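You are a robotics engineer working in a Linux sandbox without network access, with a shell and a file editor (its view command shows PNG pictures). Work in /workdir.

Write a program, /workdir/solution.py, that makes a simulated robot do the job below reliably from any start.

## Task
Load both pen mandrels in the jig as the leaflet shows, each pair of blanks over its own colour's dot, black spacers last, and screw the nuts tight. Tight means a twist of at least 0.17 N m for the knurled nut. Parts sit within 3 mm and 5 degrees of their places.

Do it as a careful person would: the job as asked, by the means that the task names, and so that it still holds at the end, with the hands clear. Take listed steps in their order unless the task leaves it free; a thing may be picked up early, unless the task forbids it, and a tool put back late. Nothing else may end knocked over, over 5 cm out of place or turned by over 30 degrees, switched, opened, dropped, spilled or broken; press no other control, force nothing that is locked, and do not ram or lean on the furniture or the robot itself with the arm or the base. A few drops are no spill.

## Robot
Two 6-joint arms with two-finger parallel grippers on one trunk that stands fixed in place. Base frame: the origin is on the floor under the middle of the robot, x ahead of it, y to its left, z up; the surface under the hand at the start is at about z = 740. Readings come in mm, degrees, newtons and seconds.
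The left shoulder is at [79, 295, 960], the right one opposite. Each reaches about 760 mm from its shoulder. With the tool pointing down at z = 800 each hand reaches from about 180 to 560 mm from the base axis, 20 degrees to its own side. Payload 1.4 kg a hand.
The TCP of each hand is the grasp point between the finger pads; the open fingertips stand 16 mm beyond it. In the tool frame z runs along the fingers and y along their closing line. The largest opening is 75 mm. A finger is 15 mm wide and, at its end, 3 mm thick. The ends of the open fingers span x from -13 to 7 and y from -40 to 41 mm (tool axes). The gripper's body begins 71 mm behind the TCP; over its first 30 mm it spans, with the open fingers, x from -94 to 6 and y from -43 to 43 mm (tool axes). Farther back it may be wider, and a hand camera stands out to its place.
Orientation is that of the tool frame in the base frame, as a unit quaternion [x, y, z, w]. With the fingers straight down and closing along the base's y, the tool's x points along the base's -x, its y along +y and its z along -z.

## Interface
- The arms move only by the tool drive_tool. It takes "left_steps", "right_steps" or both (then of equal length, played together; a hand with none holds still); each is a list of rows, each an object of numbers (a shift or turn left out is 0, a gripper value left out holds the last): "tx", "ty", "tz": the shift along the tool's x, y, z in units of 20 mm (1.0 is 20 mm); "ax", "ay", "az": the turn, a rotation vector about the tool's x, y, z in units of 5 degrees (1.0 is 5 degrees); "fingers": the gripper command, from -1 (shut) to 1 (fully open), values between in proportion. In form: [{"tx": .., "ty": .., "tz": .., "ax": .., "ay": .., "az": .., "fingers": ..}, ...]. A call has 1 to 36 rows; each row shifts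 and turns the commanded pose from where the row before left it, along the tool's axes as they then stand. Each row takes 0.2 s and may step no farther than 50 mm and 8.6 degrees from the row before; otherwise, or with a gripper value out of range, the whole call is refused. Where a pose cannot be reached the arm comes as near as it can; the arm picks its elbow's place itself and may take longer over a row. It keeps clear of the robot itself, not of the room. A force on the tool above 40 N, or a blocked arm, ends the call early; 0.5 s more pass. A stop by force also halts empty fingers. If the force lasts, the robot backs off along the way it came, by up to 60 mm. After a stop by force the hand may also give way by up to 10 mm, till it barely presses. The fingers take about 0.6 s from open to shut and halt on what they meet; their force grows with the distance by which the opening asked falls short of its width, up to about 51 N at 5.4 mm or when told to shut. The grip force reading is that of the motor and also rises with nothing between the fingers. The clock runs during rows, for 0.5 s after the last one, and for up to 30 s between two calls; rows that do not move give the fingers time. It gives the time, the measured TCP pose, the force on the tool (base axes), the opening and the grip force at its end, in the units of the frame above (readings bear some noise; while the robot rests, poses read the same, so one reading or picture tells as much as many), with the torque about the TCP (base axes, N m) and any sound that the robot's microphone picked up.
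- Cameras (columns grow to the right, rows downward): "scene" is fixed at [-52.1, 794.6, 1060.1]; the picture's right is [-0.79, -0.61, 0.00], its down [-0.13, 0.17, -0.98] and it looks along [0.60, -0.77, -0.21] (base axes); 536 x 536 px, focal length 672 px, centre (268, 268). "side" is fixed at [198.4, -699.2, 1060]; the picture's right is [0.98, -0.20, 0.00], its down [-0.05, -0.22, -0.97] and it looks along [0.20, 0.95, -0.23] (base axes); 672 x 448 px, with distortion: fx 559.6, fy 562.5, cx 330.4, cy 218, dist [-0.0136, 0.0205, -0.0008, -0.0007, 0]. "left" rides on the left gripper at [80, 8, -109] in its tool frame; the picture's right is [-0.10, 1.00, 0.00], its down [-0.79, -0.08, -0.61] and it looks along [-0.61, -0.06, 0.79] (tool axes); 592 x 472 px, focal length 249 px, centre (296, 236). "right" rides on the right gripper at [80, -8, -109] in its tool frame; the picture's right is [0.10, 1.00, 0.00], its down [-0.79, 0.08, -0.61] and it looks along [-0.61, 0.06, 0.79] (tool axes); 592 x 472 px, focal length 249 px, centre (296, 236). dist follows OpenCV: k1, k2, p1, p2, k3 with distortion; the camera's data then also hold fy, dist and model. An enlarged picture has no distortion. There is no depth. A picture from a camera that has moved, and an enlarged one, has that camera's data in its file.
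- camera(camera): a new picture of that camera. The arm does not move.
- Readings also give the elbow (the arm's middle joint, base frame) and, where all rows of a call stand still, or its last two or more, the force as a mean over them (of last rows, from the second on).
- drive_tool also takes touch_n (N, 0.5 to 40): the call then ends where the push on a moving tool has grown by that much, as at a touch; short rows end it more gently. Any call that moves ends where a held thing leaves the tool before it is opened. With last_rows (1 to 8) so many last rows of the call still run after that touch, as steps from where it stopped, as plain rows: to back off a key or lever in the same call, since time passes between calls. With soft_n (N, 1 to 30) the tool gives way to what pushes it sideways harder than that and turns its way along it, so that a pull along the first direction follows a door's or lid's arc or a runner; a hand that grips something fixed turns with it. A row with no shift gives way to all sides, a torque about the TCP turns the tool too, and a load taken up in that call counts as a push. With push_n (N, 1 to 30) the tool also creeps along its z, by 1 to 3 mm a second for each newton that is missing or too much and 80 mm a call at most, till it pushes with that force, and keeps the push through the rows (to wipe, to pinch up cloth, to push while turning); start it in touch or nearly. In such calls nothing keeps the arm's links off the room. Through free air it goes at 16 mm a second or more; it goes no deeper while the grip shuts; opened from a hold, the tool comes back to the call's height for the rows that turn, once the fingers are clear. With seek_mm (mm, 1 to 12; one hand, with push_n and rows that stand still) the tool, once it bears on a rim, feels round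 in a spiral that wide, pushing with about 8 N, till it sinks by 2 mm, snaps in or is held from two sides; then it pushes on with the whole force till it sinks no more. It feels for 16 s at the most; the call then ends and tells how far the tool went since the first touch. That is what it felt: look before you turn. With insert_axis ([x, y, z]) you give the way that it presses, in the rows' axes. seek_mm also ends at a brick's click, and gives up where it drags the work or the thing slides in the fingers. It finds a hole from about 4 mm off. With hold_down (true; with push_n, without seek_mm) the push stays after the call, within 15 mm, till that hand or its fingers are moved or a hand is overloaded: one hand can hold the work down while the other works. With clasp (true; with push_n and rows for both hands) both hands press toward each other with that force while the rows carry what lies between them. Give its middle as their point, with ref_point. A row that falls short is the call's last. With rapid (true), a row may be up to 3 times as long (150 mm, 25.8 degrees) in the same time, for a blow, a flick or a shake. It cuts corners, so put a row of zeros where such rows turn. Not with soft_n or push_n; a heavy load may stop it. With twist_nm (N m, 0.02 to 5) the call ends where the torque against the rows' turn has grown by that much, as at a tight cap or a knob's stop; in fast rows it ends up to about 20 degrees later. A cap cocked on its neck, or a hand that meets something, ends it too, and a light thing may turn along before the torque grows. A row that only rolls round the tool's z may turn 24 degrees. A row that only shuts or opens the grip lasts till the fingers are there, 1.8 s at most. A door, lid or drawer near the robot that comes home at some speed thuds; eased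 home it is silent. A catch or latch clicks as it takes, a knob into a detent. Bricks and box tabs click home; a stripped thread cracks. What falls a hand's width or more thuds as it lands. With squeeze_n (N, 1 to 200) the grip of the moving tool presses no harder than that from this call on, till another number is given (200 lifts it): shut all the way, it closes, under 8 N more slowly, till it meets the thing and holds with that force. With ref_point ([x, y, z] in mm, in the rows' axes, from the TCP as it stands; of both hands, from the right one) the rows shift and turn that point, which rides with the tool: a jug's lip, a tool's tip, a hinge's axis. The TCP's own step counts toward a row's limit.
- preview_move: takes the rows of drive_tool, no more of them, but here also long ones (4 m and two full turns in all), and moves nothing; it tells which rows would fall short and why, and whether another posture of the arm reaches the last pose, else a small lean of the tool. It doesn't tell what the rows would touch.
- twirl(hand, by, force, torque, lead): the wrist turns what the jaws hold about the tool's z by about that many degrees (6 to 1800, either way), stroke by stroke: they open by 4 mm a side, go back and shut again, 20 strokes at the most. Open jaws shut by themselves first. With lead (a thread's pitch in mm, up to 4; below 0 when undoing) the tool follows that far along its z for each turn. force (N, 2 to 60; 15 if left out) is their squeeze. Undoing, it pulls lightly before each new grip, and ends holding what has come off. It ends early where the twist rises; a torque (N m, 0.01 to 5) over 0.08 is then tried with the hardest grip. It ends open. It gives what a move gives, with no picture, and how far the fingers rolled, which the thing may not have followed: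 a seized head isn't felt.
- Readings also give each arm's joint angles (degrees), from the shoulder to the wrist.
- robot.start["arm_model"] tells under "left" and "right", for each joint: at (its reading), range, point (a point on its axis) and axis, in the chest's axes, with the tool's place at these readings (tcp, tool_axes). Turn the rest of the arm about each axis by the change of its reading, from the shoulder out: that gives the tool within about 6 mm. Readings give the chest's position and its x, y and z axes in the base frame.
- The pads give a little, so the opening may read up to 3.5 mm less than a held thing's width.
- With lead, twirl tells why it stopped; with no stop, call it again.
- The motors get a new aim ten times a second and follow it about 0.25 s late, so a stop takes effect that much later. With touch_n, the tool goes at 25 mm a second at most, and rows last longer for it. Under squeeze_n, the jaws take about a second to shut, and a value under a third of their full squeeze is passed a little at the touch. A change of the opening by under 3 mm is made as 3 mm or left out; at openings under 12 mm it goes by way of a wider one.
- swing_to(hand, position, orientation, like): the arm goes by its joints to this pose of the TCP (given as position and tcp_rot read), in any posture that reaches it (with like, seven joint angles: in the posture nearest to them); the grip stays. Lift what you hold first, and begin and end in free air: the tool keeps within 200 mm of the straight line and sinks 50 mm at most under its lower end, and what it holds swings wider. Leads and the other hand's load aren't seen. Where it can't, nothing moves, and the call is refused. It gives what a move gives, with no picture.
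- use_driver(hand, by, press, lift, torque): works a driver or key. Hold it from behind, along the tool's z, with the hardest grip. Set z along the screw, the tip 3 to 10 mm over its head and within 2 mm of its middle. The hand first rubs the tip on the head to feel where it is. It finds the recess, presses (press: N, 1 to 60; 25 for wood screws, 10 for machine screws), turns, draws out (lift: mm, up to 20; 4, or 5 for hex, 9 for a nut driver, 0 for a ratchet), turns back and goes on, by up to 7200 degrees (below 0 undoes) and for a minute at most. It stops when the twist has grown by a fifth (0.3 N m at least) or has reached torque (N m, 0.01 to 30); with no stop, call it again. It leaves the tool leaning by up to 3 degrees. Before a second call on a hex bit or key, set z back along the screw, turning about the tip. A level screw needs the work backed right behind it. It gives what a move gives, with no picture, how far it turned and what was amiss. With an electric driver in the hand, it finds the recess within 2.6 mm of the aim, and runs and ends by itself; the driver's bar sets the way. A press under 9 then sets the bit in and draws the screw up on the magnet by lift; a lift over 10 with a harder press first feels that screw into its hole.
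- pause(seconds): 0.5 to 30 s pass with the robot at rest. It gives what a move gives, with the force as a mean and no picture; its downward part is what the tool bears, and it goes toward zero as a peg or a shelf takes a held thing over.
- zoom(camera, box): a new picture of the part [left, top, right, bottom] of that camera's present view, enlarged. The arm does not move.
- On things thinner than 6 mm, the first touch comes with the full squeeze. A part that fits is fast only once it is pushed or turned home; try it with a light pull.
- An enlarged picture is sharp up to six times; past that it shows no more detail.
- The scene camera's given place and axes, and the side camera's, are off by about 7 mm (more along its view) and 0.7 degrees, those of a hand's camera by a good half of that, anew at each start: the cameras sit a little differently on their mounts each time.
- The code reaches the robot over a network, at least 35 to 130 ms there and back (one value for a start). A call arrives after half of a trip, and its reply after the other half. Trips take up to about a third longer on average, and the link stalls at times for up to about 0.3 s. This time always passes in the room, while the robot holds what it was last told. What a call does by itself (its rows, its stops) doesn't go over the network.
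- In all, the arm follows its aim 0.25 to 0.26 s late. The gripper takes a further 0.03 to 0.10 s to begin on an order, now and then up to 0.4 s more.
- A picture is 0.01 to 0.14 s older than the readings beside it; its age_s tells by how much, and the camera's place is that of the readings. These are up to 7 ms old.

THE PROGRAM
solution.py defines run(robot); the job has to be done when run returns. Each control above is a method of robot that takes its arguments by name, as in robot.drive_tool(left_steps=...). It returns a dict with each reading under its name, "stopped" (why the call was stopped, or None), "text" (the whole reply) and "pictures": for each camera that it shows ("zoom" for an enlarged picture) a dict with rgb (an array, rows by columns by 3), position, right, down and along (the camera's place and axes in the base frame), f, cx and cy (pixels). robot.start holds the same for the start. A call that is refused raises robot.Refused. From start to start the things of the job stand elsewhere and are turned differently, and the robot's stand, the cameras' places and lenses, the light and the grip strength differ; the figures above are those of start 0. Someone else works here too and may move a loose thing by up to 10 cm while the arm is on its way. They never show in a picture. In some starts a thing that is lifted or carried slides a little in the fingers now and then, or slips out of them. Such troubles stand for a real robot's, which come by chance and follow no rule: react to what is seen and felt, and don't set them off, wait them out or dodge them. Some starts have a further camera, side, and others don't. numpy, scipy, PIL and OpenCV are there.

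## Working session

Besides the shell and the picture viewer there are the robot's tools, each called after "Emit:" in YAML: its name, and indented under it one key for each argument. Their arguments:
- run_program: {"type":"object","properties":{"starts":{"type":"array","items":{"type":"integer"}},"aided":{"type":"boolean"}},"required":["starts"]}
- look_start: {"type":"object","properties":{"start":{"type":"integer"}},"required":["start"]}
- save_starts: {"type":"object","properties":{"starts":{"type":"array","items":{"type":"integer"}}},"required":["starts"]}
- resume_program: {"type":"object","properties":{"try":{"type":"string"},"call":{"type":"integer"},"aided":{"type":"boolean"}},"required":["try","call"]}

Start 0 reads:
time_s: 0.0
left_position: [324.9, 226.1, 980.8]
left_tcp_rot: [0.005, 1.0, 0.002, 0.002]
left_wrist_force: [-0.1, -0.7, -0.6]
left_torque: [-0.01, -0.02, -0.02]
left_finger_gap: 74.9
left_gripper_force: 0.0
left_joint angles: [13.7, 9.7, 0.0, 93.7, 76.3, 90.2, 13.0]
left_elbow: [122.9, 285.0, 1220.0]
right_position: [268.2, -22.8, 982.4]
right_tcp_rot: [-0.009, 1.0, 0.006, -0.004]
right_wrist_force: [-0.6, 0.1, -0.5]
right_torque: [-0.04, 0.0, -0.03]
right_finger_gap: 74.9
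right_gripper_force: 0.0
right_joint angles: [47.5, 23.0, 0.0, 76.4, 80.5, 89.2, 46.4]
right_elbow: [143.3, -209.2, 1203.1]
chest position: [0.0, -0.1, 960.0]
chest axes: [[1.0, 0.0, 0.0], [0.0, 1.0, 0.0], [0.0, 0.0, 1.0]]
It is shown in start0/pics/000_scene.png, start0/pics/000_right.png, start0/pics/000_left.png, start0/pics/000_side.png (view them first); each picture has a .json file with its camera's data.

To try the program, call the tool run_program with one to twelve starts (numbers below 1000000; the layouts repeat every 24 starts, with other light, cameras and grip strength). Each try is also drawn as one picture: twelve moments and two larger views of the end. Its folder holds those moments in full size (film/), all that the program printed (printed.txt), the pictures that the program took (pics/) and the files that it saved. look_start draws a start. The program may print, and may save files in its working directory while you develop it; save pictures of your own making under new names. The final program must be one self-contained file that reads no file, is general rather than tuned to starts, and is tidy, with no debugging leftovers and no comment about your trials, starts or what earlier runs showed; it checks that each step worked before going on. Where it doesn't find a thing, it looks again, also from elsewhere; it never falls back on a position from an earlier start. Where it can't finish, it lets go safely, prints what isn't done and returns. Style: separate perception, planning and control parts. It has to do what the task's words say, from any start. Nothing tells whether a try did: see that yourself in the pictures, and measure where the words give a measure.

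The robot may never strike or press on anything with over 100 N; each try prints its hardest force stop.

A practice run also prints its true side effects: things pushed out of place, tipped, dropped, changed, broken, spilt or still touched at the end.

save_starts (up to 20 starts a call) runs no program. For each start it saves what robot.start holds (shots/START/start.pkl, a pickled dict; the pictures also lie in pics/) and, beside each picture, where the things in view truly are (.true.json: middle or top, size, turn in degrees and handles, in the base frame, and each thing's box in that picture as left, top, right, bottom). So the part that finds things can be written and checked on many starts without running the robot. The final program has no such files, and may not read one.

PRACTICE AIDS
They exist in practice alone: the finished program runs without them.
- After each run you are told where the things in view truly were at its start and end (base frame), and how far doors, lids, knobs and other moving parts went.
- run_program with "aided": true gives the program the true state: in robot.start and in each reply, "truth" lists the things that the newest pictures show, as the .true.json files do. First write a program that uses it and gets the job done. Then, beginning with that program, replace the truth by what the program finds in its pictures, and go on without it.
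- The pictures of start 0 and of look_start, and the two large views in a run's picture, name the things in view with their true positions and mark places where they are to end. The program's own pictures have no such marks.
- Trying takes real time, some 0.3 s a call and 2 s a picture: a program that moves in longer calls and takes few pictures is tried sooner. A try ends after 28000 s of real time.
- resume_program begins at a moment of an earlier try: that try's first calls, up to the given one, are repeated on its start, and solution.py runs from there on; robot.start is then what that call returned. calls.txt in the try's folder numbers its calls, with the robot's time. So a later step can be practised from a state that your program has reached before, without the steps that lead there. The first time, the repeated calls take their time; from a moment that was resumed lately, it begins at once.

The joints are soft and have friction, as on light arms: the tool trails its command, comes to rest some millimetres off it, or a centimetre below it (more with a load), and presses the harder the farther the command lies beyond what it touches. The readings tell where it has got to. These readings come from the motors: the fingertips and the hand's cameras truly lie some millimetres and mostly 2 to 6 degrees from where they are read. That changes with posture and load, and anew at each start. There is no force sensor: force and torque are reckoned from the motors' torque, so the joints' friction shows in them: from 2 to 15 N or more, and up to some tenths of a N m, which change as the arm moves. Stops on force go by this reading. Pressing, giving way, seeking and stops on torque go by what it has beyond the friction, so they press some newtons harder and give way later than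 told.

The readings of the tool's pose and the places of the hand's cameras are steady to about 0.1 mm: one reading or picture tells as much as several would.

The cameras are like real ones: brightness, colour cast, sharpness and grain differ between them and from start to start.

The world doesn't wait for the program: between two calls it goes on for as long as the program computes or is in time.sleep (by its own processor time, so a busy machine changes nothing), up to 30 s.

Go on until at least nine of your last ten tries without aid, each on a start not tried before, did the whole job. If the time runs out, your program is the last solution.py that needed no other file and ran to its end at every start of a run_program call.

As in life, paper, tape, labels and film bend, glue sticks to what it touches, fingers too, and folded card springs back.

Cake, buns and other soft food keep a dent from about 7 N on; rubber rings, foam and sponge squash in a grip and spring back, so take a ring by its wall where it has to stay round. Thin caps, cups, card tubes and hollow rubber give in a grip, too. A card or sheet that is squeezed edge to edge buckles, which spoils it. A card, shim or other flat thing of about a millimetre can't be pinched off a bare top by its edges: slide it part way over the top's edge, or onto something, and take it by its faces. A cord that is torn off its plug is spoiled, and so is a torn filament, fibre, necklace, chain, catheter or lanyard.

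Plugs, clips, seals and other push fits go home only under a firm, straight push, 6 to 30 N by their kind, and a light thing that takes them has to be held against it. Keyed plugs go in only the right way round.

```bash
cd /workdir; ls -laR . | head -100; cat start0/pics/*.json; nproc; free -g; python3 -c "import cv2, scipy, numpy; print(cv2.__version__, scipy.__version__, numpy.__version__)"
```

```text
.:
total 16
drwxr-xr-x  4 agent agent 4096 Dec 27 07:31 .
drwxr-xr-x 22 root  root  4096 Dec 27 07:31 ..
drwxr-xr-x  2 agent agent 4096 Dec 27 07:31 pics
drwxr-xr-x  3 agent agent 4096 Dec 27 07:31 start0

./pics:
total 8
drwxr-xr-x 2 agent agent 4096 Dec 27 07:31 .
drwxr-xr-x 4 agent agent 4096 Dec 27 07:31 ..

./start0:
total 12
drwxr-xr-x 3 agent agent 4096 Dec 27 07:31 .
drwxr-xr-x 4 agent agent 4096 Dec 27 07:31 ..
drwxr-xr-x 2 agent agent 4096 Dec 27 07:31 pics

./start0/pics:
total 1664
drwxr-xr-x 2 agent agent   4096 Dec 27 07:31 .
drwxr-xr-x 3 agent agent   4096 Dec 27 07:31 ..
-rw-r--r-- 1 agent agent    195 Jan  1  1970 000_left.json
-rw-r--r-- 1 agent agent 342745 Jan  1  1970 000_left.png
-rw-r--r-- 1 agent agent    193 Jan  1  1970 000_right.json
-rw-r--r-- 1 agent agent 387300 Jan  1  1970 000_right.png
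-rw-r--r-- 1 agent agent    196 Jan  1  1970 000_scene.json
-rw-r--r-- 1 agent agent 460838 Jan  1  1970 000_scene.png
-rw-r--r-- 1 agent agent    277 Jan  1  1970 000_side.json
-rw-r--r-- 1 agent agent 479603 Jan  1  1970 000_side.png
{"position": [245.3, 233.7, 1089.1], "right": [0.108, 0.9942, 0.0027], "down": [0.7823, -0.0867, 0.6169], "along": [0.6134, -0.0645, -0.787], "f": 249.4, "cx": 296.0, "cy": 236.0, "age_s": 0.114}{"position": [189.0, -32.8, 1092.4], "right": [-0.1172, 0.993, 0.0111], "down": [0.7896, 0.0865, 0.6075], "along": [0.6024, 0.08, -0.7943], "f": 249.4, "cx": 296.0, "cy": 236.0, "age_s": 0.095}{"position": [-52.1, 794.6, 1060.1], "right": [-0.7896, -0.6137, 0.0], "down": [-0.1309, 0.1684, -0.977], "along": [0.5996, -0.7714, -0.2133], "f": 672.5, "cx": 268.0, "cy": 268.0, "age_s": 0.084}{"position": [198.4, -699.2, 1060.0], "right": [0.9791, -0.2034, 0.0], "down": [-0.0463, -0.2229, -0.9737], "along": [0.1981, 0.9534, -0.2277], "f": 559.6, "cx": 330.4, "cy": 218.0, "fy": 562.5, "dist": [-0.0136, 0.0205, -0.0008, -0.0007, 0], "model": "radial", "age_s": 0.118}2
               total        used        free      shared  buff/cache   available
Mem:               3           0           3           0           0           3
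Swap:              0           0           0
4.12.0 1.16.1 2.3.5
```

View /workdir/start0/pics/000_scene.png

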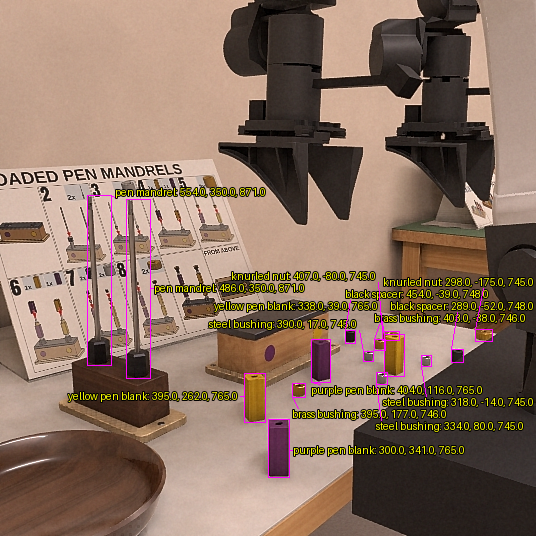

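View /workdir/start0/pics/000_right.png

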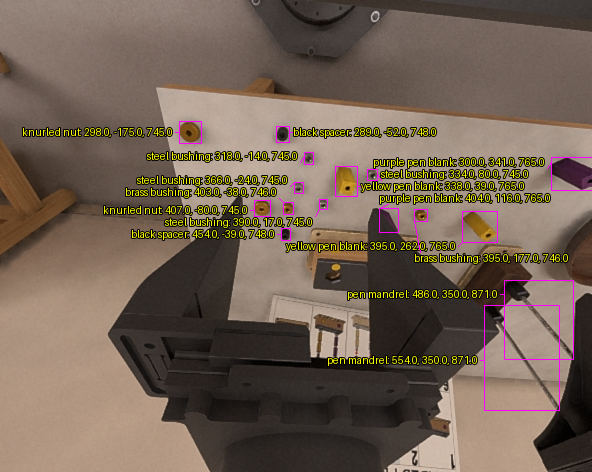

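View /workdir/start0/pics/000_left.png

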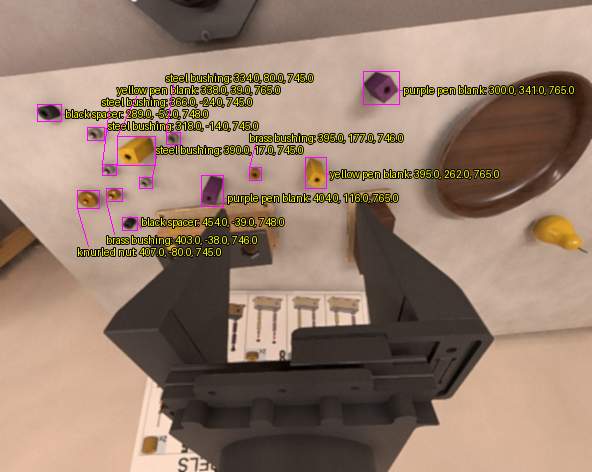

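View /workdir/start0/pics/000_side.png

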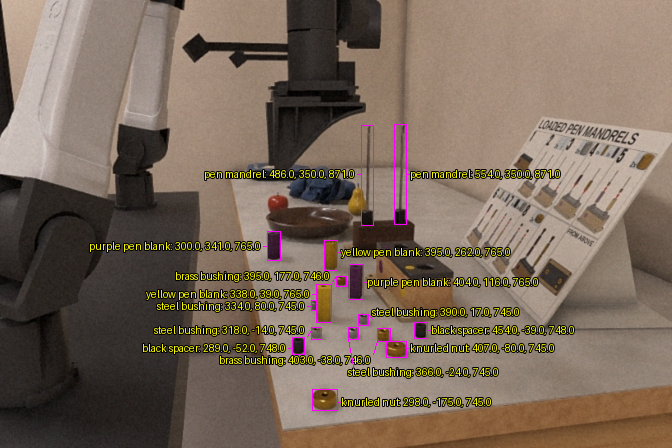

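```bash
cd /workdir; cat > solution.py <<'E'
import numpy as np, pickle
from PIL import Image
def run(robot):
    s=robot.start
    print({k:v for k,v in s.items() if k not in('pictures',)})
    for name,cam,box in [('a','scene',[0,150,130,280]),('b','scene',[110,150,240,280]),('c','scene',[0,250,130,380]),('d','scene',[110,250,240,380]),('e','scene',[190,280,340,430]),('f','scene',[50,180,200,440]),('g','side',[460,100,660,330]),('h','scene',[320,300,420,400])]:
        try:
            r=robot.zoom(camera=cam,box=box)
        except robot.Refused as e:
            print(e); continue
        print(r['text'], r.keys(), r['pictures'].keys())
        p=r['pictures']['zoom']
        print({k:v for k,v in p.items() if k!='rgb'}, p['rgb'].shape)
        Image.fromarray(p['rgb']).save('z_%s.png'%name)
E
```

```text
(no output)
```

Emit:
run_program:
  starts: [0]
  aided: true

```text
start 0: the program ran to its end; ended at 2 s after 8 calls; force stops 0; side effects: none; picture: runs/001_start0/film.png
truly, at the start (base frame, mm): pen mandrel middle [486.0, 350.0, 871.0], turned -90.0 degrees; steel bushing middle [390.0, 17.0, 745.0], turned -148.0 degrees; purple pen blank middle [404.0, 116.0, 765.0], turned -113.0 degrees; brass bushing middle [403.0, -38.0, 746.0], turned -87.0 degrees; purple pen blank middle [300.0, 341.0, 765.0], turned -142.0 degrees; steel bushing middle [318.0, -14.0, 745.0], turned 45.0 degrees; black spacer middle [289.0, -52.0, 748.0], turned -99.0 degrees; pen mandrel middle [554.0, 350.0, 871.0], turned -90.0 degrees; steel bushing middle [366.0, -24.0, 745.0], turned 74.0 degrees; yellow pen blank middle [395.0, 262.0, 765.0], turned 150.0 degrees; brass bushing middle [395.0, 177.0, 746.0], turned -77.0 degrees; yellow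 pen blank middle [338.0, 39.0, 765.0], turned -7.0 degrees; steel bushing middle [334.0, 80.0, 745.0], turned -108.0 degrees; black spacer middle [454.0, -39.0, 748.0], turned -95.0 degrees; knurled nut middle [298.0, -175.0, 745.0], turned 119.0 degrees; knurled nut middle [407.0, -80.0, 745.0], turned -141.0 degrees
truly, at the end (base frame, mm): pen mandrel middle [486.0, 350.0, 871.0], turned -90.0 degrees; steel bushing middle [390.0, 17.0, 745.0], turned -148.0 degrees; purple pen blank middle [404.0, 116.0, 765.0], turned -113.0 degrees; brass bushing middle [403.0, -38.0, 746.0], turned -87.0 degrees; purple pen blank middle [300.0, 341.0, 765.0], turned -142.0 degrees; steel bushing middle [318.0, -14.0, 745.0], turned 45.0 degrees; black spacer middle [289.0, -52.0, 748.0], turned -99.0 degrees; pen mandrel middle [554.0, 350.0, 871.0], turned -90.0 degrees; steel bushing middle [366.0, -24.0, 745.0], turned 74.0 degrees; yellow pen blank middle [395.0, 262.0, 765.0], turned 150.0 degrees; brass bushing middle [395.0, 177.0, 746.0], turned -77.0 degrees; yellow pen blank middle [338.0, 39.0, 765.0], turned -7.0 degrees; steel bushing middle [334.0, 80.0, 745.0], turned -108.0 degrees; black spacer middle [454.0, -39.0, 748.0], turned -95.0 degrees; knurled nut middle [298.0, -175.0, 745.0], turned 119.0 degrees; knurled nut middle [407.0, -80.0, 745.0], turned -141.0 degrees
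 3)
4.12 times; it has an f, cx and cy of its own dict_keys(['stopped', 'text', '4.12 times; it has an f, cx and cy of its own', 'truth', 'pictures']) dict_keys(['zoom'])
{'position': array([ -52.1,  794.6, 1060.1]), 'right': array([-0.7896, -0.6137,  0.    ]), 'down': array([-0.1309,  0.1684, -0.977 ]), 'along': array([ 0.5996, -0.7714, -0.2133]), 'f': 2773.0, 'cx': 1105.0, 'cy': 74.2, 'age_s': 0.104} (536, 536, 3)
4.12 times; it has an f, cx and cy of its own dict_keys(['stopped', 'text', '4.12 times; it has an f, cx and cy of its own', 'truth', 'pictures']) dict_keys(['zoom'])
{'position': array([ -52.1,  794.6, 1060.1]), 'right': array([-0.7896, -0.6137,  0.    ]), 'down': array([-0.1309,  0.1684, -0.977 ]), 'along': array([ 0.5996, -0.7714, -0.2133]), 'f': 2773.0, 'cx': 651.4, 'cy': 74.2, 'age_s': 0.087} (536, 536, 3)
3.57 times; it has an f, cx and cy of its own dict_keys(['stopped', 'text', '3.57 times; it has an f, cx and cy of its own', 'truth', 'pictures']) dict_keys(['zoom'])
{'position': array([ -52.1,  794.6, 1060.1]), 'right': array([-0.7896, -0.6137,  0.    ]), 'down': array([-0.1309,  0.1684, -0.977 ]), 'along': array([ 0.5996, -0.7714, -0.2133]), 'f': 2403.2, 'cx': 278.7, 'cy': -42.9, 'age_s': 0.091} (536, 536, 3)
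2.06 times; it has an f, cx and cy of its own dict_keys(['stopped', 'text', '2.06 times; it has an f, cx and cy of its own', 'truth', 'pictures']) dict_keys(['zoom'])
{'position': array([ -52.1,  794.6, 1060.1]), 'right': array([-0.7896, -0.6137,  0.    ]), 'down': array([-0.1309,  0.1684, -0.977 ]), 'along': array([ 0.5996, -0.7714, -0.2133]), 'f': 1386.5, 'cx': 552.5, 'cy': 181.4, 'age_s': 0.104} (536, 536, 3)
1.95 times; it has an f, cx and cy of its own dict_keys(['stopped', 'text', '1.95 times; it has an f, cx and cy of its own', 'truth', 'pictures']) dict_keys(['zoom'])
{'position': array([ 198.4, -699.2, 1060. ]), 'right': array([ 0.9791, -0.2034,  0.    ]), 'down': array([-0.0463, -0.2229, -0.9737]), 'along': array([ 0.1981,  0.9534, -0.2277]), 'f': 1092.5, 'cx': -4.9, 'cy': 229.3, 'age_s': 0.121} (448, 672, 3)
5.36 times; it has an f, cx and cy of its own dict_keys(['stopped', 'text', '5.36 times; it has an f, cx and cy of its own', 'truth', 'pictures']) dict_keys(['zoom'])
{'position': array([ -52.1,  794.6, 1060.1]), 'right': array([-0.7896, -0.6137,  0.    ]), 'down': array([-0.1309,  0.1684, -0.977 ]), 'along': array([ 0.5996, -0.7714, -0.2133]), 'f': 3604.9, 'cx': -278.7, 'cy': -171.5, 'age_s': 0.104} (536, 536, 3)
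```

Emit:
save_starts:
  starts: [0,1,2,3,4,5,6,7,8,9,10,11,12,13,14,15,16,17,18,19]

```text
shots/0: start.pkl, pics/000_scene.true.json, pics/000_right.true.json, pics/000_left.true.json, pics/000_side.true.json
shots/1: start.pkl, pics/000_scene.true.json, pics/000_right.true.json, pics/000_left.true.json, pics/000_side.true.json
shots/2: start.pkl, pics/000_scene.true.json, pics/000_right.true.json, pics/000_left.true.json, pics/000_side.true.json
shots/3: start.pkl, pics/000_scene.true.json, pics/000_right.true.json, pics/000_left.true.json, pics/000_side.true.json
shots/4: start.pkl, pics/000_scene.true.json, pics/000_right.true.json, pics/000_left.true.json, pics/000_side.true.json
shots/5: start.pkl, pics/000_scene.true.json, pics/000_right.true.json, pics/000_left.true.json, pics/000_side.true.json
shots/6: start.pkl, pics/000_scene.true.json, pics/000_right.true.json, pics/000_left.true.json, pics/000_side.true.json
shots/7: start.pkl, pics/000_scene.true.json, pics/000_right.true.json, pics/000_left.true.json, pics/000_side.true.json
shots/8: start.pkl, pics/000_scene.true.json, pics/000_right.true.json, pics/000_left.true.json, pics/000_side.true.json
shots/9: start.pkl, pics/000_scene.true.json, pics/000_right.true.json, pics/000_left.true.json, pics/000_side.true.json
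shots/10: start.pkl, pics/000_scene.true.json, pics/000_right.true.json, pics/000_left.true.json, pics/000_side.true.json
shots/11: start.pkl, pics/000_scene.true.json, pics/000_right.true.json, pics/000_left.true.json, pics/000_side.true.json
shots/12: start.pkl, pics/000_scene.true.json, pics/000_right.true.json, pics/000_left.true.json, pics/000_side.true.json
shots/13: start.pkl, pics/000_scene.true.json, pics/000_right.true.json, pics/000_left.true.json, pics/000_side.true.json
shots/14: start.pkl, pics/000_scene.true.json, pics/000_right.true.json, pics/000_left.true.json, pics/000_side.true.json
shots/15: start.pkl, pics/000_scene.true.json, pics/000_right.true.json, pics/000_left.true.json, pics/000_side.true.json
shots/16: start.pkl, pics/000_scene.true.json, pics/000_right.true.json, pics/000_left.true.json, pics/000_side.true.json
shots/17: start.pkl, pics/000_scene.true.json, pics/000_right.true.json, pics/000_left.true.json, pics/000_side.true.json
shots/18: start.pkl, pics/000_scene.true.json, pics/000_right.true.json, pics/000_left.true.json, pics/000_side.true.json
shots/19: start.pkl, pics/000_scene.true.json, pics/000_right.true.json, pics/000_left.true.json, pics/000_side.true.json
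```

```bash
cd /workdir; ls -R runs | head -50; cut -c1-6000 runs/001_start0/printed.txt | head -3; cat shots/0/pics/000_scene.true.json
```

```text
runs:
001_start0

runs/001_start0:
calls.txt
film
film.png
pics
printed.txt
solution.py
z_a.png
z_b.png
z_c.png
z_d.png
z_e.png
z_f.png
z_g.png
z_h.png

runs/001_start0/film:
00_0s.png
01_0s.png
02_0s.png
03_0s.png
04_0s.png
05_0s.png
06_2s.png
07_2s.png
08_2s.png
09_2s.png
10_2s.png
11_2s.png

runs/001_start0/pics:
000_left.json
000_left.png
000_right.json
000_right.png
000_scene.json
000_scene.png
000_side.json
000_side.png
001_zoom.json
001_zoom.png
002_zoom.json
002_zoom.png
003_zoom.json
003_zoom.png
004_zoom.json
004_zoom.png
{'stopped': None, 'text': 'time_s: 0.0\nleft_position: [324.9, 226.1, 980.8]\nleft_tcp_rot: [0.005, 1.0, 0.002, 0.002]\nleft_wrist_force: [-0.1, -0.7, -0.6]\nleft_torque: [-0.01, -0.02, -0.02]\nleft_finger_gap: 74.9\nleft_gripper_force: 0.0\nleft_joint angles: [13.7, 9.7, 0.0, 93.7, 76.3, 90.2, 13.0]\nleft_elbow: [122.9, 285.0, 1220.0]\nright_position: [268.2, -22.8, 982.4]\nright_tcp_rot: [-0.009, 1.0, 0.006, -0.004]\nright_wrist_force: [-0.6, 0.1, -0.5]\nright_torque: [-0.04, 0.0, -0.03]\nright_finger_gap: 74.9\nright_gripper_force: 0.0\nright_joint angles: [47.5, 23.0, 0.0, 76.4, 80.5, 89.2, 46.4]\nright_elbow: [143.3, -209.2, 1203.1]\nchest position: [0.0, -0.1, 960.0]\nchest axes: [[1.0, 0.0, 0.0], [0.0, 1.0, 0.0], [0.0, 0.0, 1.0]]', 'time_s': 0.0, 'left_position': [324.9, 226.1, 980.8], 'left_tcp_rot': [0.005, 1.0, 0.002, 0.002], 'left_wrist_force': [-0.1, -0.7, -0.6], 'left_torque': [-0.01, -0.02, -0.02], 'left_finger_gap': 74.9, 'left_gripper_force': 0.0, 'left_joint angles': [13.7, 9.7, 0.0, 93.7, 76.3, 90.2, 13.0], 'left_elbow': [122.9, 285.0, 1220.0], 'right_position': [268.2, -22.8,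 982.4], 'right_tcp_rot': [-0.009, 1.0, 0.006, -0.004], 'right_wrist_force': [-0.6, 0.1, -0.5], 'right_torque': [-0.04, 0.0, -0.03], 'right_finger_gap': 74.9, 'right_gripper_force': 0.0, 'right_joint angles': [47.5, 23.0, 0.0, 76.4, 80.5, 89.2, 46.4], 'right_elbow': [143.3, -209.2, 1203.1], 'chest position': [0.0, -0.1, 960.0], 'chest axes': [[1.0, 0.0, 0.0], [0.0, 1.0, 0.0], [0.0, 0.0, 1.0]], 'truth': [{'name': 'pen mandrel', 'centre': [486.0, 350.0, 871.0], 'size': [22.0, 25.0, 239.0], 'yaw': -90.0, 'tilt': 0, 'foot_top_z': [751.0, 990.0]}, {'name': 'steel bushing', 'centre': [390.0, 17.0, 745.0], 'size': [13.0, 13.0, 11.0], 'yaw': -148.0, 'tilt': 0, 'foot_top_z': [740.0, 751.0]}, {'name': 'purple pen blank', 'centre': [404.0, 116.0, 765.0], 'size': [19.0, 19.0, 50.0], 'yaw': -113.0, 'tilt': 0, 'foot_top_z': [740.0, 790.0]}, {'name': 'brass bushing', 'centre': [403.0, -38.0, 746.0], 'size': [16.0, 16.0, 12.0], 'yaw': -87.0, 'tilt': 0, 'foot_top_z': [740.0, 752.0]}, {'name': 'purple pen blank', 'centre': [300.0, 341.0, 765.0], 'size': [19.0, 19.0, 50.0], 'yaw': -142.0, 'tilt': 0, 'foot_top_z': [740.0, 790.0]}, {'name': 'steel bushing', 'centre': [318.0, -14.0, 745.0], 'size': [13.0, 13.0, 11.0], 'yaw': 45.0, 'tilt': 0, 'foot_top_z': [740.0, 751.0]}, {'name': 'black spacer', 'centre': [289.0, -52.0, 748.0], 'size': [15.0, 15.0, 16.0], 'yaw': -99.0, 'tilt': 0, 'foot_top_z': [740.0, 756.0]}, {'name': 'pen mandrel', 'centre': [554.0, 350.0, 871.0], 'size': [22.0, 25.0, 239.0], 'yaw': -90.0, 'tilt': 0, 'foot_top_z': [751.0, 990.0]}, {'name': 'steel bushing', 'centre': [366.0, -24.0, 745.0], 'size': [13.0, 13.0, 11.0], 'yaw': 74.0, 'tilt': 0, 'foot_top_z': [740.0, 751.0]}, {'name': 'yellow pen blank', 'centre': [395.0, 262.0, 765.0], 'size': [19.0, 19.0, 50.0], 'yaw': 150.0,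 'tilt': 0, 'foot_top_z': [740.0, 790.0]}, {'name': 'brass bushing', 'centre': [395.0, 177.0, 746.0], 'size': [16.0, 16.0, 12.0], 'yaw': -77.0, 'tilt': 0, 'foot_top_z': [740.0, 752.0]}, {'name': 'yellow pen blank', 'centre': [338.0, 39.0, 765.0], 'size': [19.0, 19.0, 50.0], 'yaw': -7.0, 'tilt': 0, 'foot_top_z': [740.0, 790.0]}, {'name': 'steel bushing', 'centre': [334.0, 80.0, 745.0], 'size': [13.0, 13.0, 11.0], 'yaw': -108.0, 'tilt': 0, 'foot_top_z': [740.0, 751.0]}, {'name': 'black spacer', 'centre': [454.0, -39.0, 748.0], 'size': [15.0, 15.0, 16.0], 'yaw': -95.0, 'tilt': 0, 'foot_top_z': [740.0, 756.0]}, {'name': 'knurled nut', 'centre': [298.0, -175.0, 745.0], 'size': [25.0, 25.0, 11.0], 'yaw': 119.0, 'tilt': 0, 'foot_top_z': [740.0, 751.0]}, {'name': 'knurled nut', 'centre': [407.0, -80.0, 745.0], 'size': [25.0, 25.0, 11.0], 'yaw': -141.0, 'tilt': 0, 'foot_top_z': [740.0, 751.0]}], 'arm_model': {'left': {'at': [13.67, 9.73, 0.0, 93.74, 76.31, 90.24, 13.02], 'range': [[-148.0, 173.0], [-88.0, 118.0], [0.0, 0.0], [2.0, 175.0], [-88.0, 88.0], [2.0, 178.0], [-118.0, 118.0]], 'point': [[60.0, 300.0, -40.9], [79.4, 295.2, 0.0], [79.4, 295.2, 0.0], [122.8, 284.7, 260.2], [367.9, 225.1, 261.5], [406.5, 215.7, 187.6], [368.3, 225.2, 152.2]], 'axis': [[0.0, 0.0, -1.0], [0.2363, 0.9717, 0.0], [0.0, 0.0, 0.0], [0.2363, 0.9717, 0.0], [0.2363, 0.9717, 0.0], [0.9717, -0.2363, 0.0038], [-0.0046, -0.0031, 1.0]], 'slides': [False, False, False, False, False, False, False], 'tcp': [324.9, 226.1, 21.0], 'tool_axes': [[-0.9999, 0.0113, -0.0046], [0.0113, 0.9999, 0.0032], [0.0046, 0.0031, -1.0]]}, 'right': {'at': [47.46, 23.02, 0.0, 76.36, 80.45, 89.22, 46.37], 'range': [[-148.0, 173.0], [-88.0, 118.0], [0.0, 0.0], [2.0, 175.0], [-88.0, 88.0], [2.0, 178.0], [-118.0, 118.0]], 'point': [[60.0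, -300.0, -40.9], [73.5, -285.2, 0.0], [73.5, -285.2, 0.0], [143.3, -209.2, 243.0], [313.3, -23.9, 262.3], [340.2, 5.4, 188.4], [313.2, -23.3, 153.0]], 'axis': [[0.0, 0.0, 1.0], [-0.7368, 0.6761, 0.0], [0.0, 0.0, 0.0], [-0.7368, 0.6761, 0.0], [-0.7368, 0.6761, 0.0], [-0.6761, -0.7368, -0.003], [-0.008, 0.0114, -0.9999]], 'slides': [False, False, False, False, False, False, False], 'tcp': [268.2, -22.7, 22.3], 'tool_axes': [[-0.9998, -0.0191, 0.0078], [-0.019, 0.9998, 0.0116], [-0.008, 0.0114, -0.9999]]}}}
4.12 times; it has an f, cx and cy of its own dict_keys(['stopped', 'text', '4.12 times; it has an f, cx and cy of its own', 'truth', 'pictures']) dict_keys(['zoom'])
{'position': array([ -52.1,  794.6, 1060.1]), 'right': array([-0.7896, -0.6137,  0.    ]), 'down': array([-0.1309,  0.1684, -0.977 ]), 'along': array([ 0.5996, -0.7714, -0.2133]), 'f': 2773.0, 'cx': 1105.0, 'cy': 486.5, 'age_s': 0.098} (536, 536, 3)
{"time_s": 0.0, "things": [{"name": "pen mandrel", "centre": [486.0, 350.0, 871.0], "size": [22.0, 25.0, 239.0], "yaw": -90.0, "tilt": 0, "foot_top_z": [751.0, 990.0], "box": [126, 199, 150, 378]}, {"name": "steel bushing", "centre": [390.0, 17.0, 745.0], "size": [13.0, 13.0, 11.0], "yaw": -148.0, "tilt": 0, "foot_top_z": [740.0, 751.0], "box": [363, 351, 373, 361]}, {"name": "purple pen blank", "centre": [404.0, 116.0, 765.0], "size": [19.0, 19.0, 50.0], "yaw": -113.0, "tilt": 0, "foot_top_z": [740.0, 790.0], "box": [311, 339, 330, 382]}, {"name": "brass bushing", "centre": [403.0, -38.0, 746.0], "size": [16.0, 16.0, 12.0], "yaw": -87.0, "tilt": 0, "foot_top_z": [740.0, 752.0], "box": [374, 339, 385, 350]}, {"name": "purple pen blank", "centre": [300.0, 341.0, 765.0], "size": [19.0, 19.0, 50.0], "yaw": -142.0, "tilt": 0, "foot_top_z": [740.0, 790.0], "box": [268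, 419, 289, 477]}, {"name": "steel bushing", "centre": [318.0, -14.0, 745.0], "size": [13.0, 13.0, 11.0], "yaw": 45.0, "tilt": 0, "foot_top_z": [740.0, 751.0], "box": [421, 355, 431, 366]}, {"name": "black spacer", "centre": [289.0, -52.0, 748.0], "size": [15.0, 15.0, 16.0], "yaw": -99.0, "tilt": 0, "foot_top_z": [740.0, 756.0], "box": [451, 349, 463, 362]}, {"name": "pen mandrel", "centre": [554.0, 350.0, 871.0], "size": [22.0, 25.0, 239.0], "yaw": -90.0, "tilt": 0, "foot_top_z": [751.0, 990.0], "box": [87, 195, 111, 365]}, {"name": "steel bushing", "centre": [366.0, -24.0, 745.0], "size": [13.0, 13.0, 11.0], "yaw": 74.0, "tilt": 0, "foot_top_z": [740.0, 751.0]}, {"name": "yellow pen blank", "centre": [395.0, 262.0, 765.0], "size": [19.0, 19.0, 50.0], "yaw": 150.0, "tilt": 0, "foot_top_z": [740.0, 790.0], "box": [244, 373, 265, 422]}, {"name": "brass bushing", "centre": [395.0, 177.0, 746.0], "size": [16.0, 16.0, 12.0], "yaw": -77.0, "tilt": 0, "foot_top_z": [740.0, 752.0], "box": [292, 383, 305, 397]}, {"name": "yellow pen blank", "centre": [338.0, 39.0, 765.0], "size": [19.0, 19.0, 50.0], "yaw": -7.0, "tilt": 0, "foot_top_z": [740.0, 790.0], "box": [384, 334, 404, 376]}, {"name": "steel bushing", "centre": [334.0, 80.0, 745.0], "size": [13.0, 13.0, 11.0], "yaw": -108.0, "tilt": 0, "foot_top_z": [740.0, 751.0], "box": [376, 372, 387, 384]}, {"name": "black spacer", "centre": [454.0, -39.0, 748.0], "size": [15.0, 15.0, 16.0], "yaw": -95.0, "tilt": 0, "foot_top_z": [740.0, 756.0], "box": [345, 330, 355, 343]}, {"name": "knurled nut", "centre": [298.0, -175.0, 745.0], "size": [25.0, 25.0, 11.0], "yaw": 119.0, "tilt": 0, "foot_top_z": [740.0, 751.0], "box": [475, 329, 492, 341]}, {"name": "knurled nut", "centre": [407.0, -80.0, 745.0], "size": [25.0, 25.0, 11.0], "yaw": -141.0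, "tilt": 0, "foot_top_z": [740.0, 751.0], "box": [382, 331, 399, 340]}]}
```

```bash
cd /workdir/runs/001_start0; python3 -c "
from PIL import Image
im=Image.new('RGB',(1072,1072))
for i,n in enumerate('abcd'): im.paste(Image.open('z_%s.png'%n),((i%2)*536,(i//2)*536))
im.save('/tmp/a.png')
im=Image.new('RGB',(1208,1072))
for i,n in enumerate('egfh'): im.paste(Image.open('z_%s.png'%n),((i%2)*536,(i//2)*536))
im.save('/tmp/b.png')
"
```

```text
(no output)
```

View /tmp/a.png

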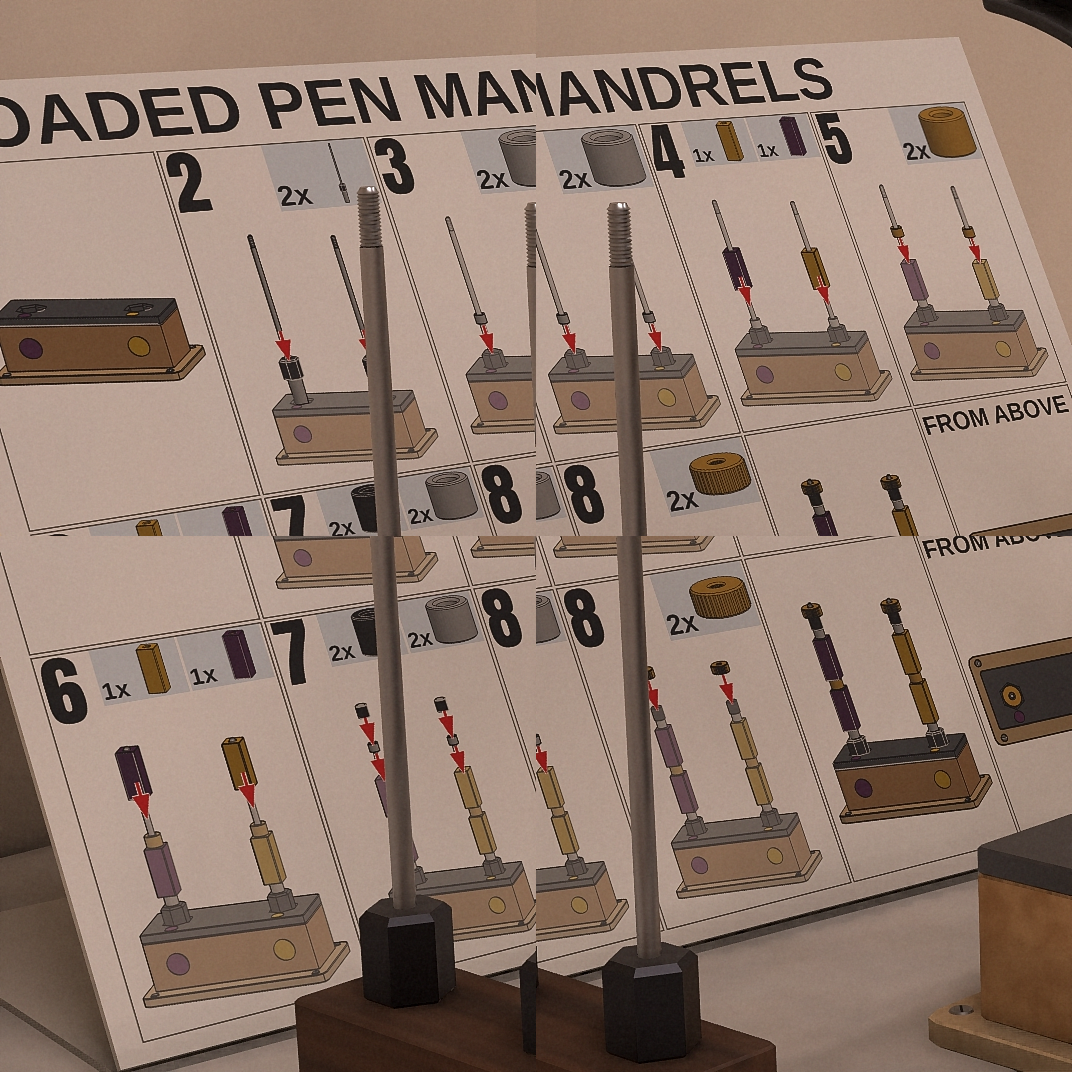

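View /tmp/b.png

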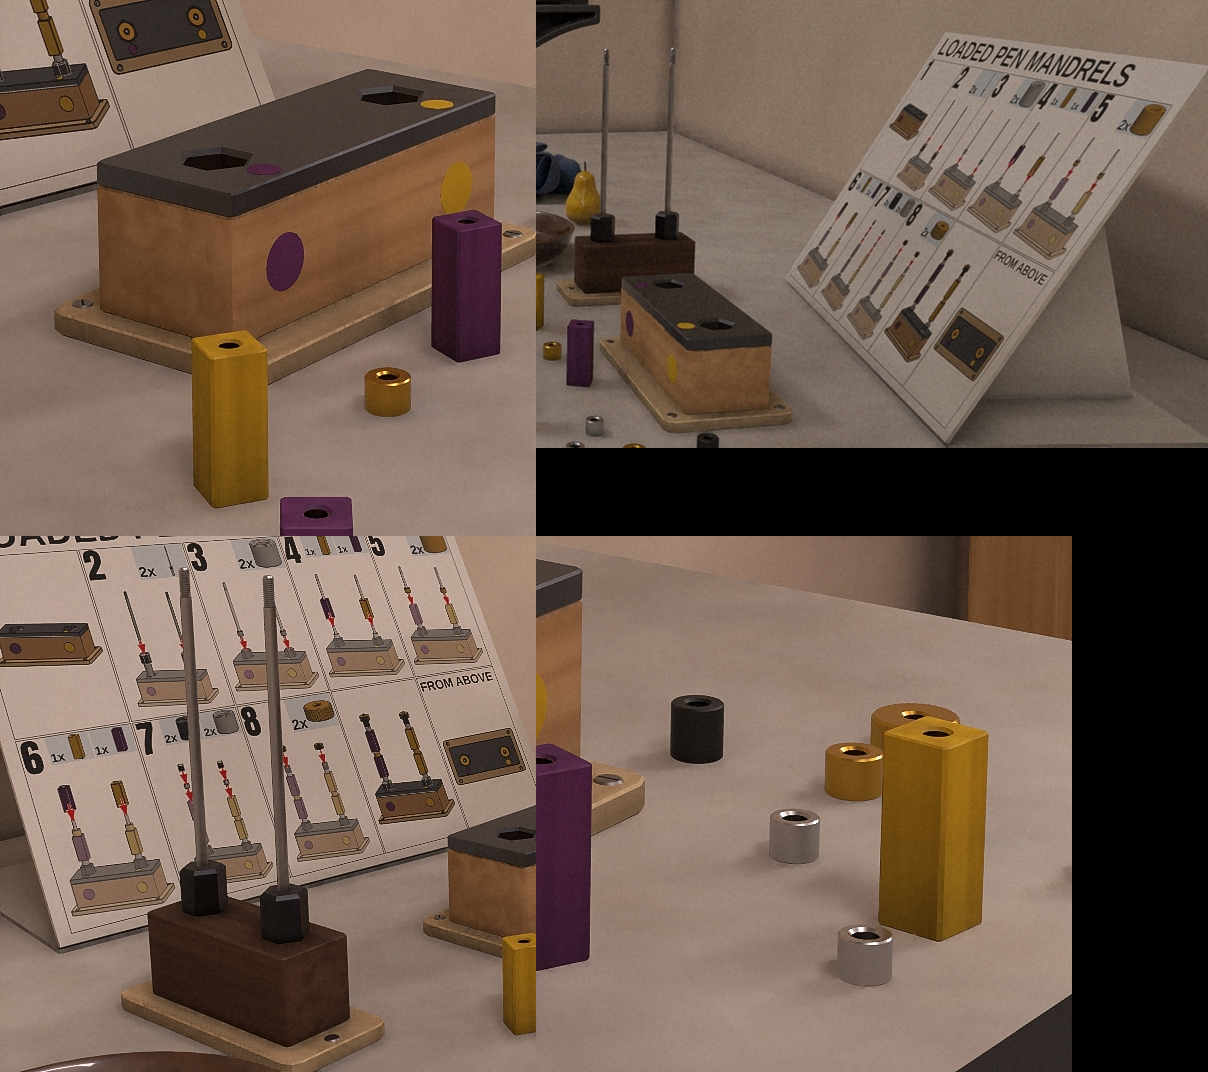

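View /workdir/runs/001_start0/film.png

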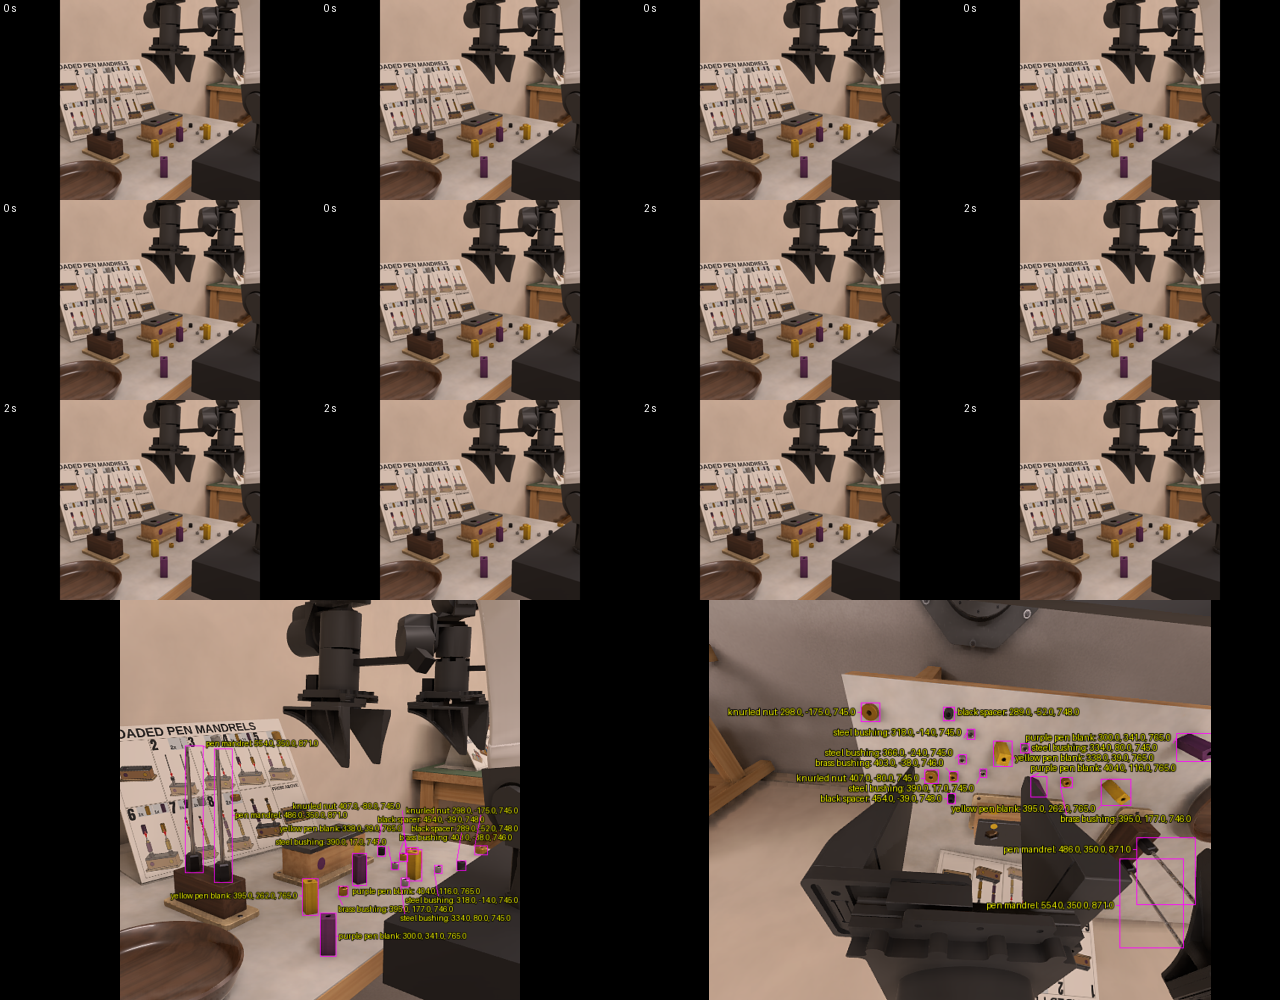

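Emit:
save_starts:
  starts: [20,21,22,23]

```text
shots/20: start.pkl, pics/000_scene.true.json, pics/000_right.true.json, pics/000_left.true.json, pics/000_side.true.json
shots/21: start.pkl, pics/000_scene.true.json, pics/000_right.true.json, pics/000_left.true.json, pics/000_side.true.json
shots/22: start.pkl, pics/000_scene.true.json, pics/000_right.true.json, pics/000_left.true.json, pics/000_side.true.json
shots/23: start.pkl, pics/000_scene.true.json, pics/000_right.true.json, pics/000_left.true.json, pics/000_side.true.json
```

```bash
cd /workdir; cat > /tmp/m.py <<'E'
import pickle, numpy as np
from PIL import Image, ImageDraw
for part in range(2):
    im=Image.new('RGB',(1600,1200))
    for i in range(12):
        s=pickle.load(open('shots/%d/start.pkl'%(i+12*part),'rb'))
        a=Image.fromarray(s['pictures']['scene']['rgb']); sz=a.size
        a.thumbnail((400,400)); ImageDraw.Draw(a).text((5,5),str(i+12*part),fill=(255,0,0))
        im.paste(a,((i%4)*400,(i//4)*400))
        print(i+12*part,[(k,p['rgb'].shape[:2],round(p['f']),p['position'].round().tolist(),'dist' in p) for k,p in s['pictures'].items() if k in('scene','side')], [(k,p['rgb'].shape[:2],round(p['f']),'dist' in p) for k,p in s['pictures'].items() if k in('left','right')], s['left_position'],s['right_position'],s['chest position'])
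    im.save('/tmp/m%d.png'%part)
E
python3 /tmp/m.py
```

```text
0 [('scene', (536, 536), 672, [-52.0, 795.0, 1060.0], False), ('side', (448, 672), 560, [198.0, -699.0, 1060.0], True)] [('right', (472, 592), 249, False), ('left', (472, 592), 249, False)] [324.9, 226.1, 980.8] [268.2, -22.8, 982.4] [0.0, -0.1, 960.0]
1 [('scene', (536, 536), 639, [164.0, -34.0, 1711.0], False), ('side', (448, 672), 593, [241.0, 755.0, 1189.0], True)] [('right', (472, 592), 249, False), ('left', (472, 592), 249, False)] [263.1, 64.7, 984.3] [321.4, -229.5, 1005.5] [0.1, 0.1, 959.8]
2 [('scene', (536, 536), 554, [758.0, 403.0, 1556.0], False), ('side', (448, 672), 533, [145.0, 818.0, 1169.0], True)] [('right', (472, 592), 249, False), ('left', (472, 592), 249, False)] [308.1, 137.9, 984.4] [309.5, -125.4, 981.7] [-0.0, 0.0, 960.1]
3 [('scene', (536, 536), 528, [659.0, -633.0, 1418.0], False), ('side', (448, 672), 599, [41.0, -703.0, 1149.0], True)] [('right', (472, 592), 249, False), ('left', (472, 592), 249, False)] [290.7, 413.0, 980.6] [323.6, -225.7, 1005.6] [0.1, -0.0, 959.9]
4 [('scene', (536, 536), 624, [755.0, 173.0, 1504.0], False), ('side', (448, 672), 512, [-41.0, -950.0, 1232.0], True)] [('right', (472, 592), 249, False), ('left', (472, 592), 249, False)] [270.2, -35.9, 985.5] [268.4, -375.4, 980.4] [0.1, 0.1, 959.9]
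5 [('scene', (536, 536), 602, [254.0, -774.0, 1179.0], False), ('side', (448, 672), 599, [-414.0, -1294.0, 1391.0], True)] [('right', (472, 592), 249, False), ('left', (472, 592), 249, False)] [278.4, 437.5, 978.4] [247.0, -111.0, 1029.3] [0.1, 0.1, 960.0]
6 [('scene', (536, 536), 526, [755.0, -495.0, 1523.0], False), ('side', (448, 672), 599, [134.0, -793.0, 1115.0], True)] [('right', (472, 592), 249, False), ('left', (472, 592), 249, False)] [289.4, 418.1, 980.4] [312.5, -234.8, 981.8] [-0.1, -0.2, 960.1]
7 [('scene', (536, 536), 586, [733.0, 463.0, 1536.0], False), ('side', (448, 672), 599, [144.0, 743.0, 1278.0], True)] [('right', (472, 592), 249, False), ('left', (472, 592), 249, False)] [264.9, 76.8, 1020.3] [337.1, -205.9, 981.2] [-0.0, -0.1, 960.1]
8 [('scene', (536, 536), 625, [623.0, 711.0, 1538.0], False), ('side', (448, 672), 571, [69.0, -633.0, 1136.0], True)] [('right', (472, 592), 249, False), ('left', (472, 592), 249, False)] [257.0, 468.2, 978.1] [307.2, -125.6, 981.0] [-0.1, -0.0, 959.9]
9 [('scene', (536, 536), 600, [612.0, -687.0, 1430.0], False), ('side', (448, 672), 599, [257.0, 970.0, 1173.0], True)] [('right', (472, 592), 249, False), ('left', (472, 592), 249, False)] [286.2, 428.6, 978.0] [290.0, -164.1, 980.4] [0.0, -0.0, 960.0]
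10 [('scene', (536, 536), 684, [-8.0, 625.0, 1326.0], False), ('side', (448, 672), 548, [166.0, -677.0, 1131.0], True)] [('right', (472, 592), 249, False), ('left', (472, 592), 249, False)] [300.1, 148.9, 981.2] [317.5, -102.0, 981.4] [0.1, -0.0, 960.1]
11 [('scene', (536, 536), 657, [329.0, -801.0, 1061.0], False), ('side', (448, 672), 599, [-281.0, -1419.0, 1209.0], True)] [('right', (472, 592), 249, False), ('left', (472, 592), 249, False)] [298.6, 143.9, 981.6] [296.0, -153.4, 981.0] [-0.1, 0.2, 959.9]
12 [('scene', (536, 536), 604, [720.0, -450.0, 1495.0], False), ('side', (448, 672), 599, [35.0, 797.0, 1256.0], True)] [('right', (472, 592), 249, False), ('left', (472, 592), 249, False)] [332.1, 218.8, 981.0] [305.1, -131.0, 982.0] [-0.0, 0.0, 960.2]
13 [('scene', (536, 536), 576, [540.0, -552.0, 1449.0], False), ('side', (448, 672), 571, [129.0, 743.0, 1220.0], True)] [('right', (472, 592), 249, False), ('left', (472, 592), 249, False)] [305.4, 140.2, 1013.6] [263.4, -76.8, 980.9] [0.2, 0.0, 959.9]
14 [('scene', (536, 536), 586, [538.0, -517.0, 1557.0], False), ('side', (448, 672), 599, [185.0, 785.0, 1256.0], True)] [('right', (472, 592), 249, False), ('left', (472, 592), 249, False)] [287.3, 165.9, 981.5] [267.0, -54.8, 981.2] [0.0, 0.0, 960.1]
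15 [('scene', (536, 536), 714, [142.0, -674.0, 1427.0], False), ('side', (448, 672), 599, [438.0, -1168.0, 1218.0], True)] [('right', (472, 592), 249, False), ('left', (472, 592), 249, False)] [289.0, 168.6, 981.4] [260.4, -84.2, 1012.1] [0.1, -0.0, 959.9]
16 [('scene', (536, 536), 555, [261.0, 762.0, 1340.0], False), ('side', (448, 672), 526, [204.0, -629.0, 1173.0], True)] [('right', (472, 592), 249, False), ('left', (472, 592), 249, False)] [336.7, 210.7, 981.2] [268.2, -28.3, 982.0] [0.0, -0.0, 959.9]
17 [('scene', (536, 536), 635, [210.0, -778.0, 1072.0], False), ('side', (448, 672), 599, [724.0, 806.0, 1296.0], True)] [('right', (472, 592), 249, False), ('left', (472, 592), 249, False)] [271.2, 452.3, 1026.0] [302.2, -136.3, 1009.0] [-0.1, 0.1, 959.9]
18 [('scene', (536, 536), 493, [665.0, -591.0, 1424.0], False), ('side', (448, 672), 566, [60.0, -754.0, 1170.0], True)] [('right', (472, 592), 249, False), ('left', (472, 592), 249, False)] [287.9, 424.0, 1021.2] [332.6, -210.3, 981.3] [-0.1, -0.2, 960.1]
19 [('scene', (536, 536), 511, [823.0, -579.0, 1365.0], False), ('side', (448, 672), 534, [36.0, -643.0, 1064.0], True)] [('right', (472, 592), 249, False), ('left', (472, 592), 249, False)] [276.6, 441.5, 977.9] [301.2, -139.3, 981.0] [0.1, -0.0, 960.0]
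20 [('scene', (536, 536), 575, [62.0, 615.0, 1362.0], False), ('side', (448, 672), 599, [20.0, -736.0, 1239.0], True)] [('right', (472, 592), 249, False), ('left', (472, 592), 249, False)] [269.7, 44.2, 982.8] [310.1, -243.7, 1006.7] [0.1, -0.1, 959.9]
21 [('scene', (536, 536), 610, [86.0, 670.0, 1369.0], False), ('side', (448, 672), 526, [440.0, -714.0, 1262.0], True)] [('right', (472, 592), 249, False), ('left', (472, 592), 249, False)] [305.1, 138.7, 980.2] [294.3, -152.4, 981.3] [-0.1, 0.0, 959.9]
22 [('scene', (536, 536), 579, [772.0, 639.0, 1426.0], False), ('side', (448, 672), 599, [-12.0, -1032.0, 1114.0], True)] [('right', (472, 592), 249, False), ('left', (472, 592), 249, False)] [272.0, 446.5, 980.5] [299.7, -142.8, 980.9] [0.1, -0.0, 960.1]
23 [('scene', (536, 536), 727, [-59.0, 665.0, 1949.0], False), ('side', (448, 672), 599, [414.0, -859.0, 1265.0], True)] [('right', (472, 592), 249, False), ('left', (472, 592), 249, False)] [239.0, 490.6, 978.5] [281.2, -431.0, 978.5] [-0.0, -0.0, 960.1]
```

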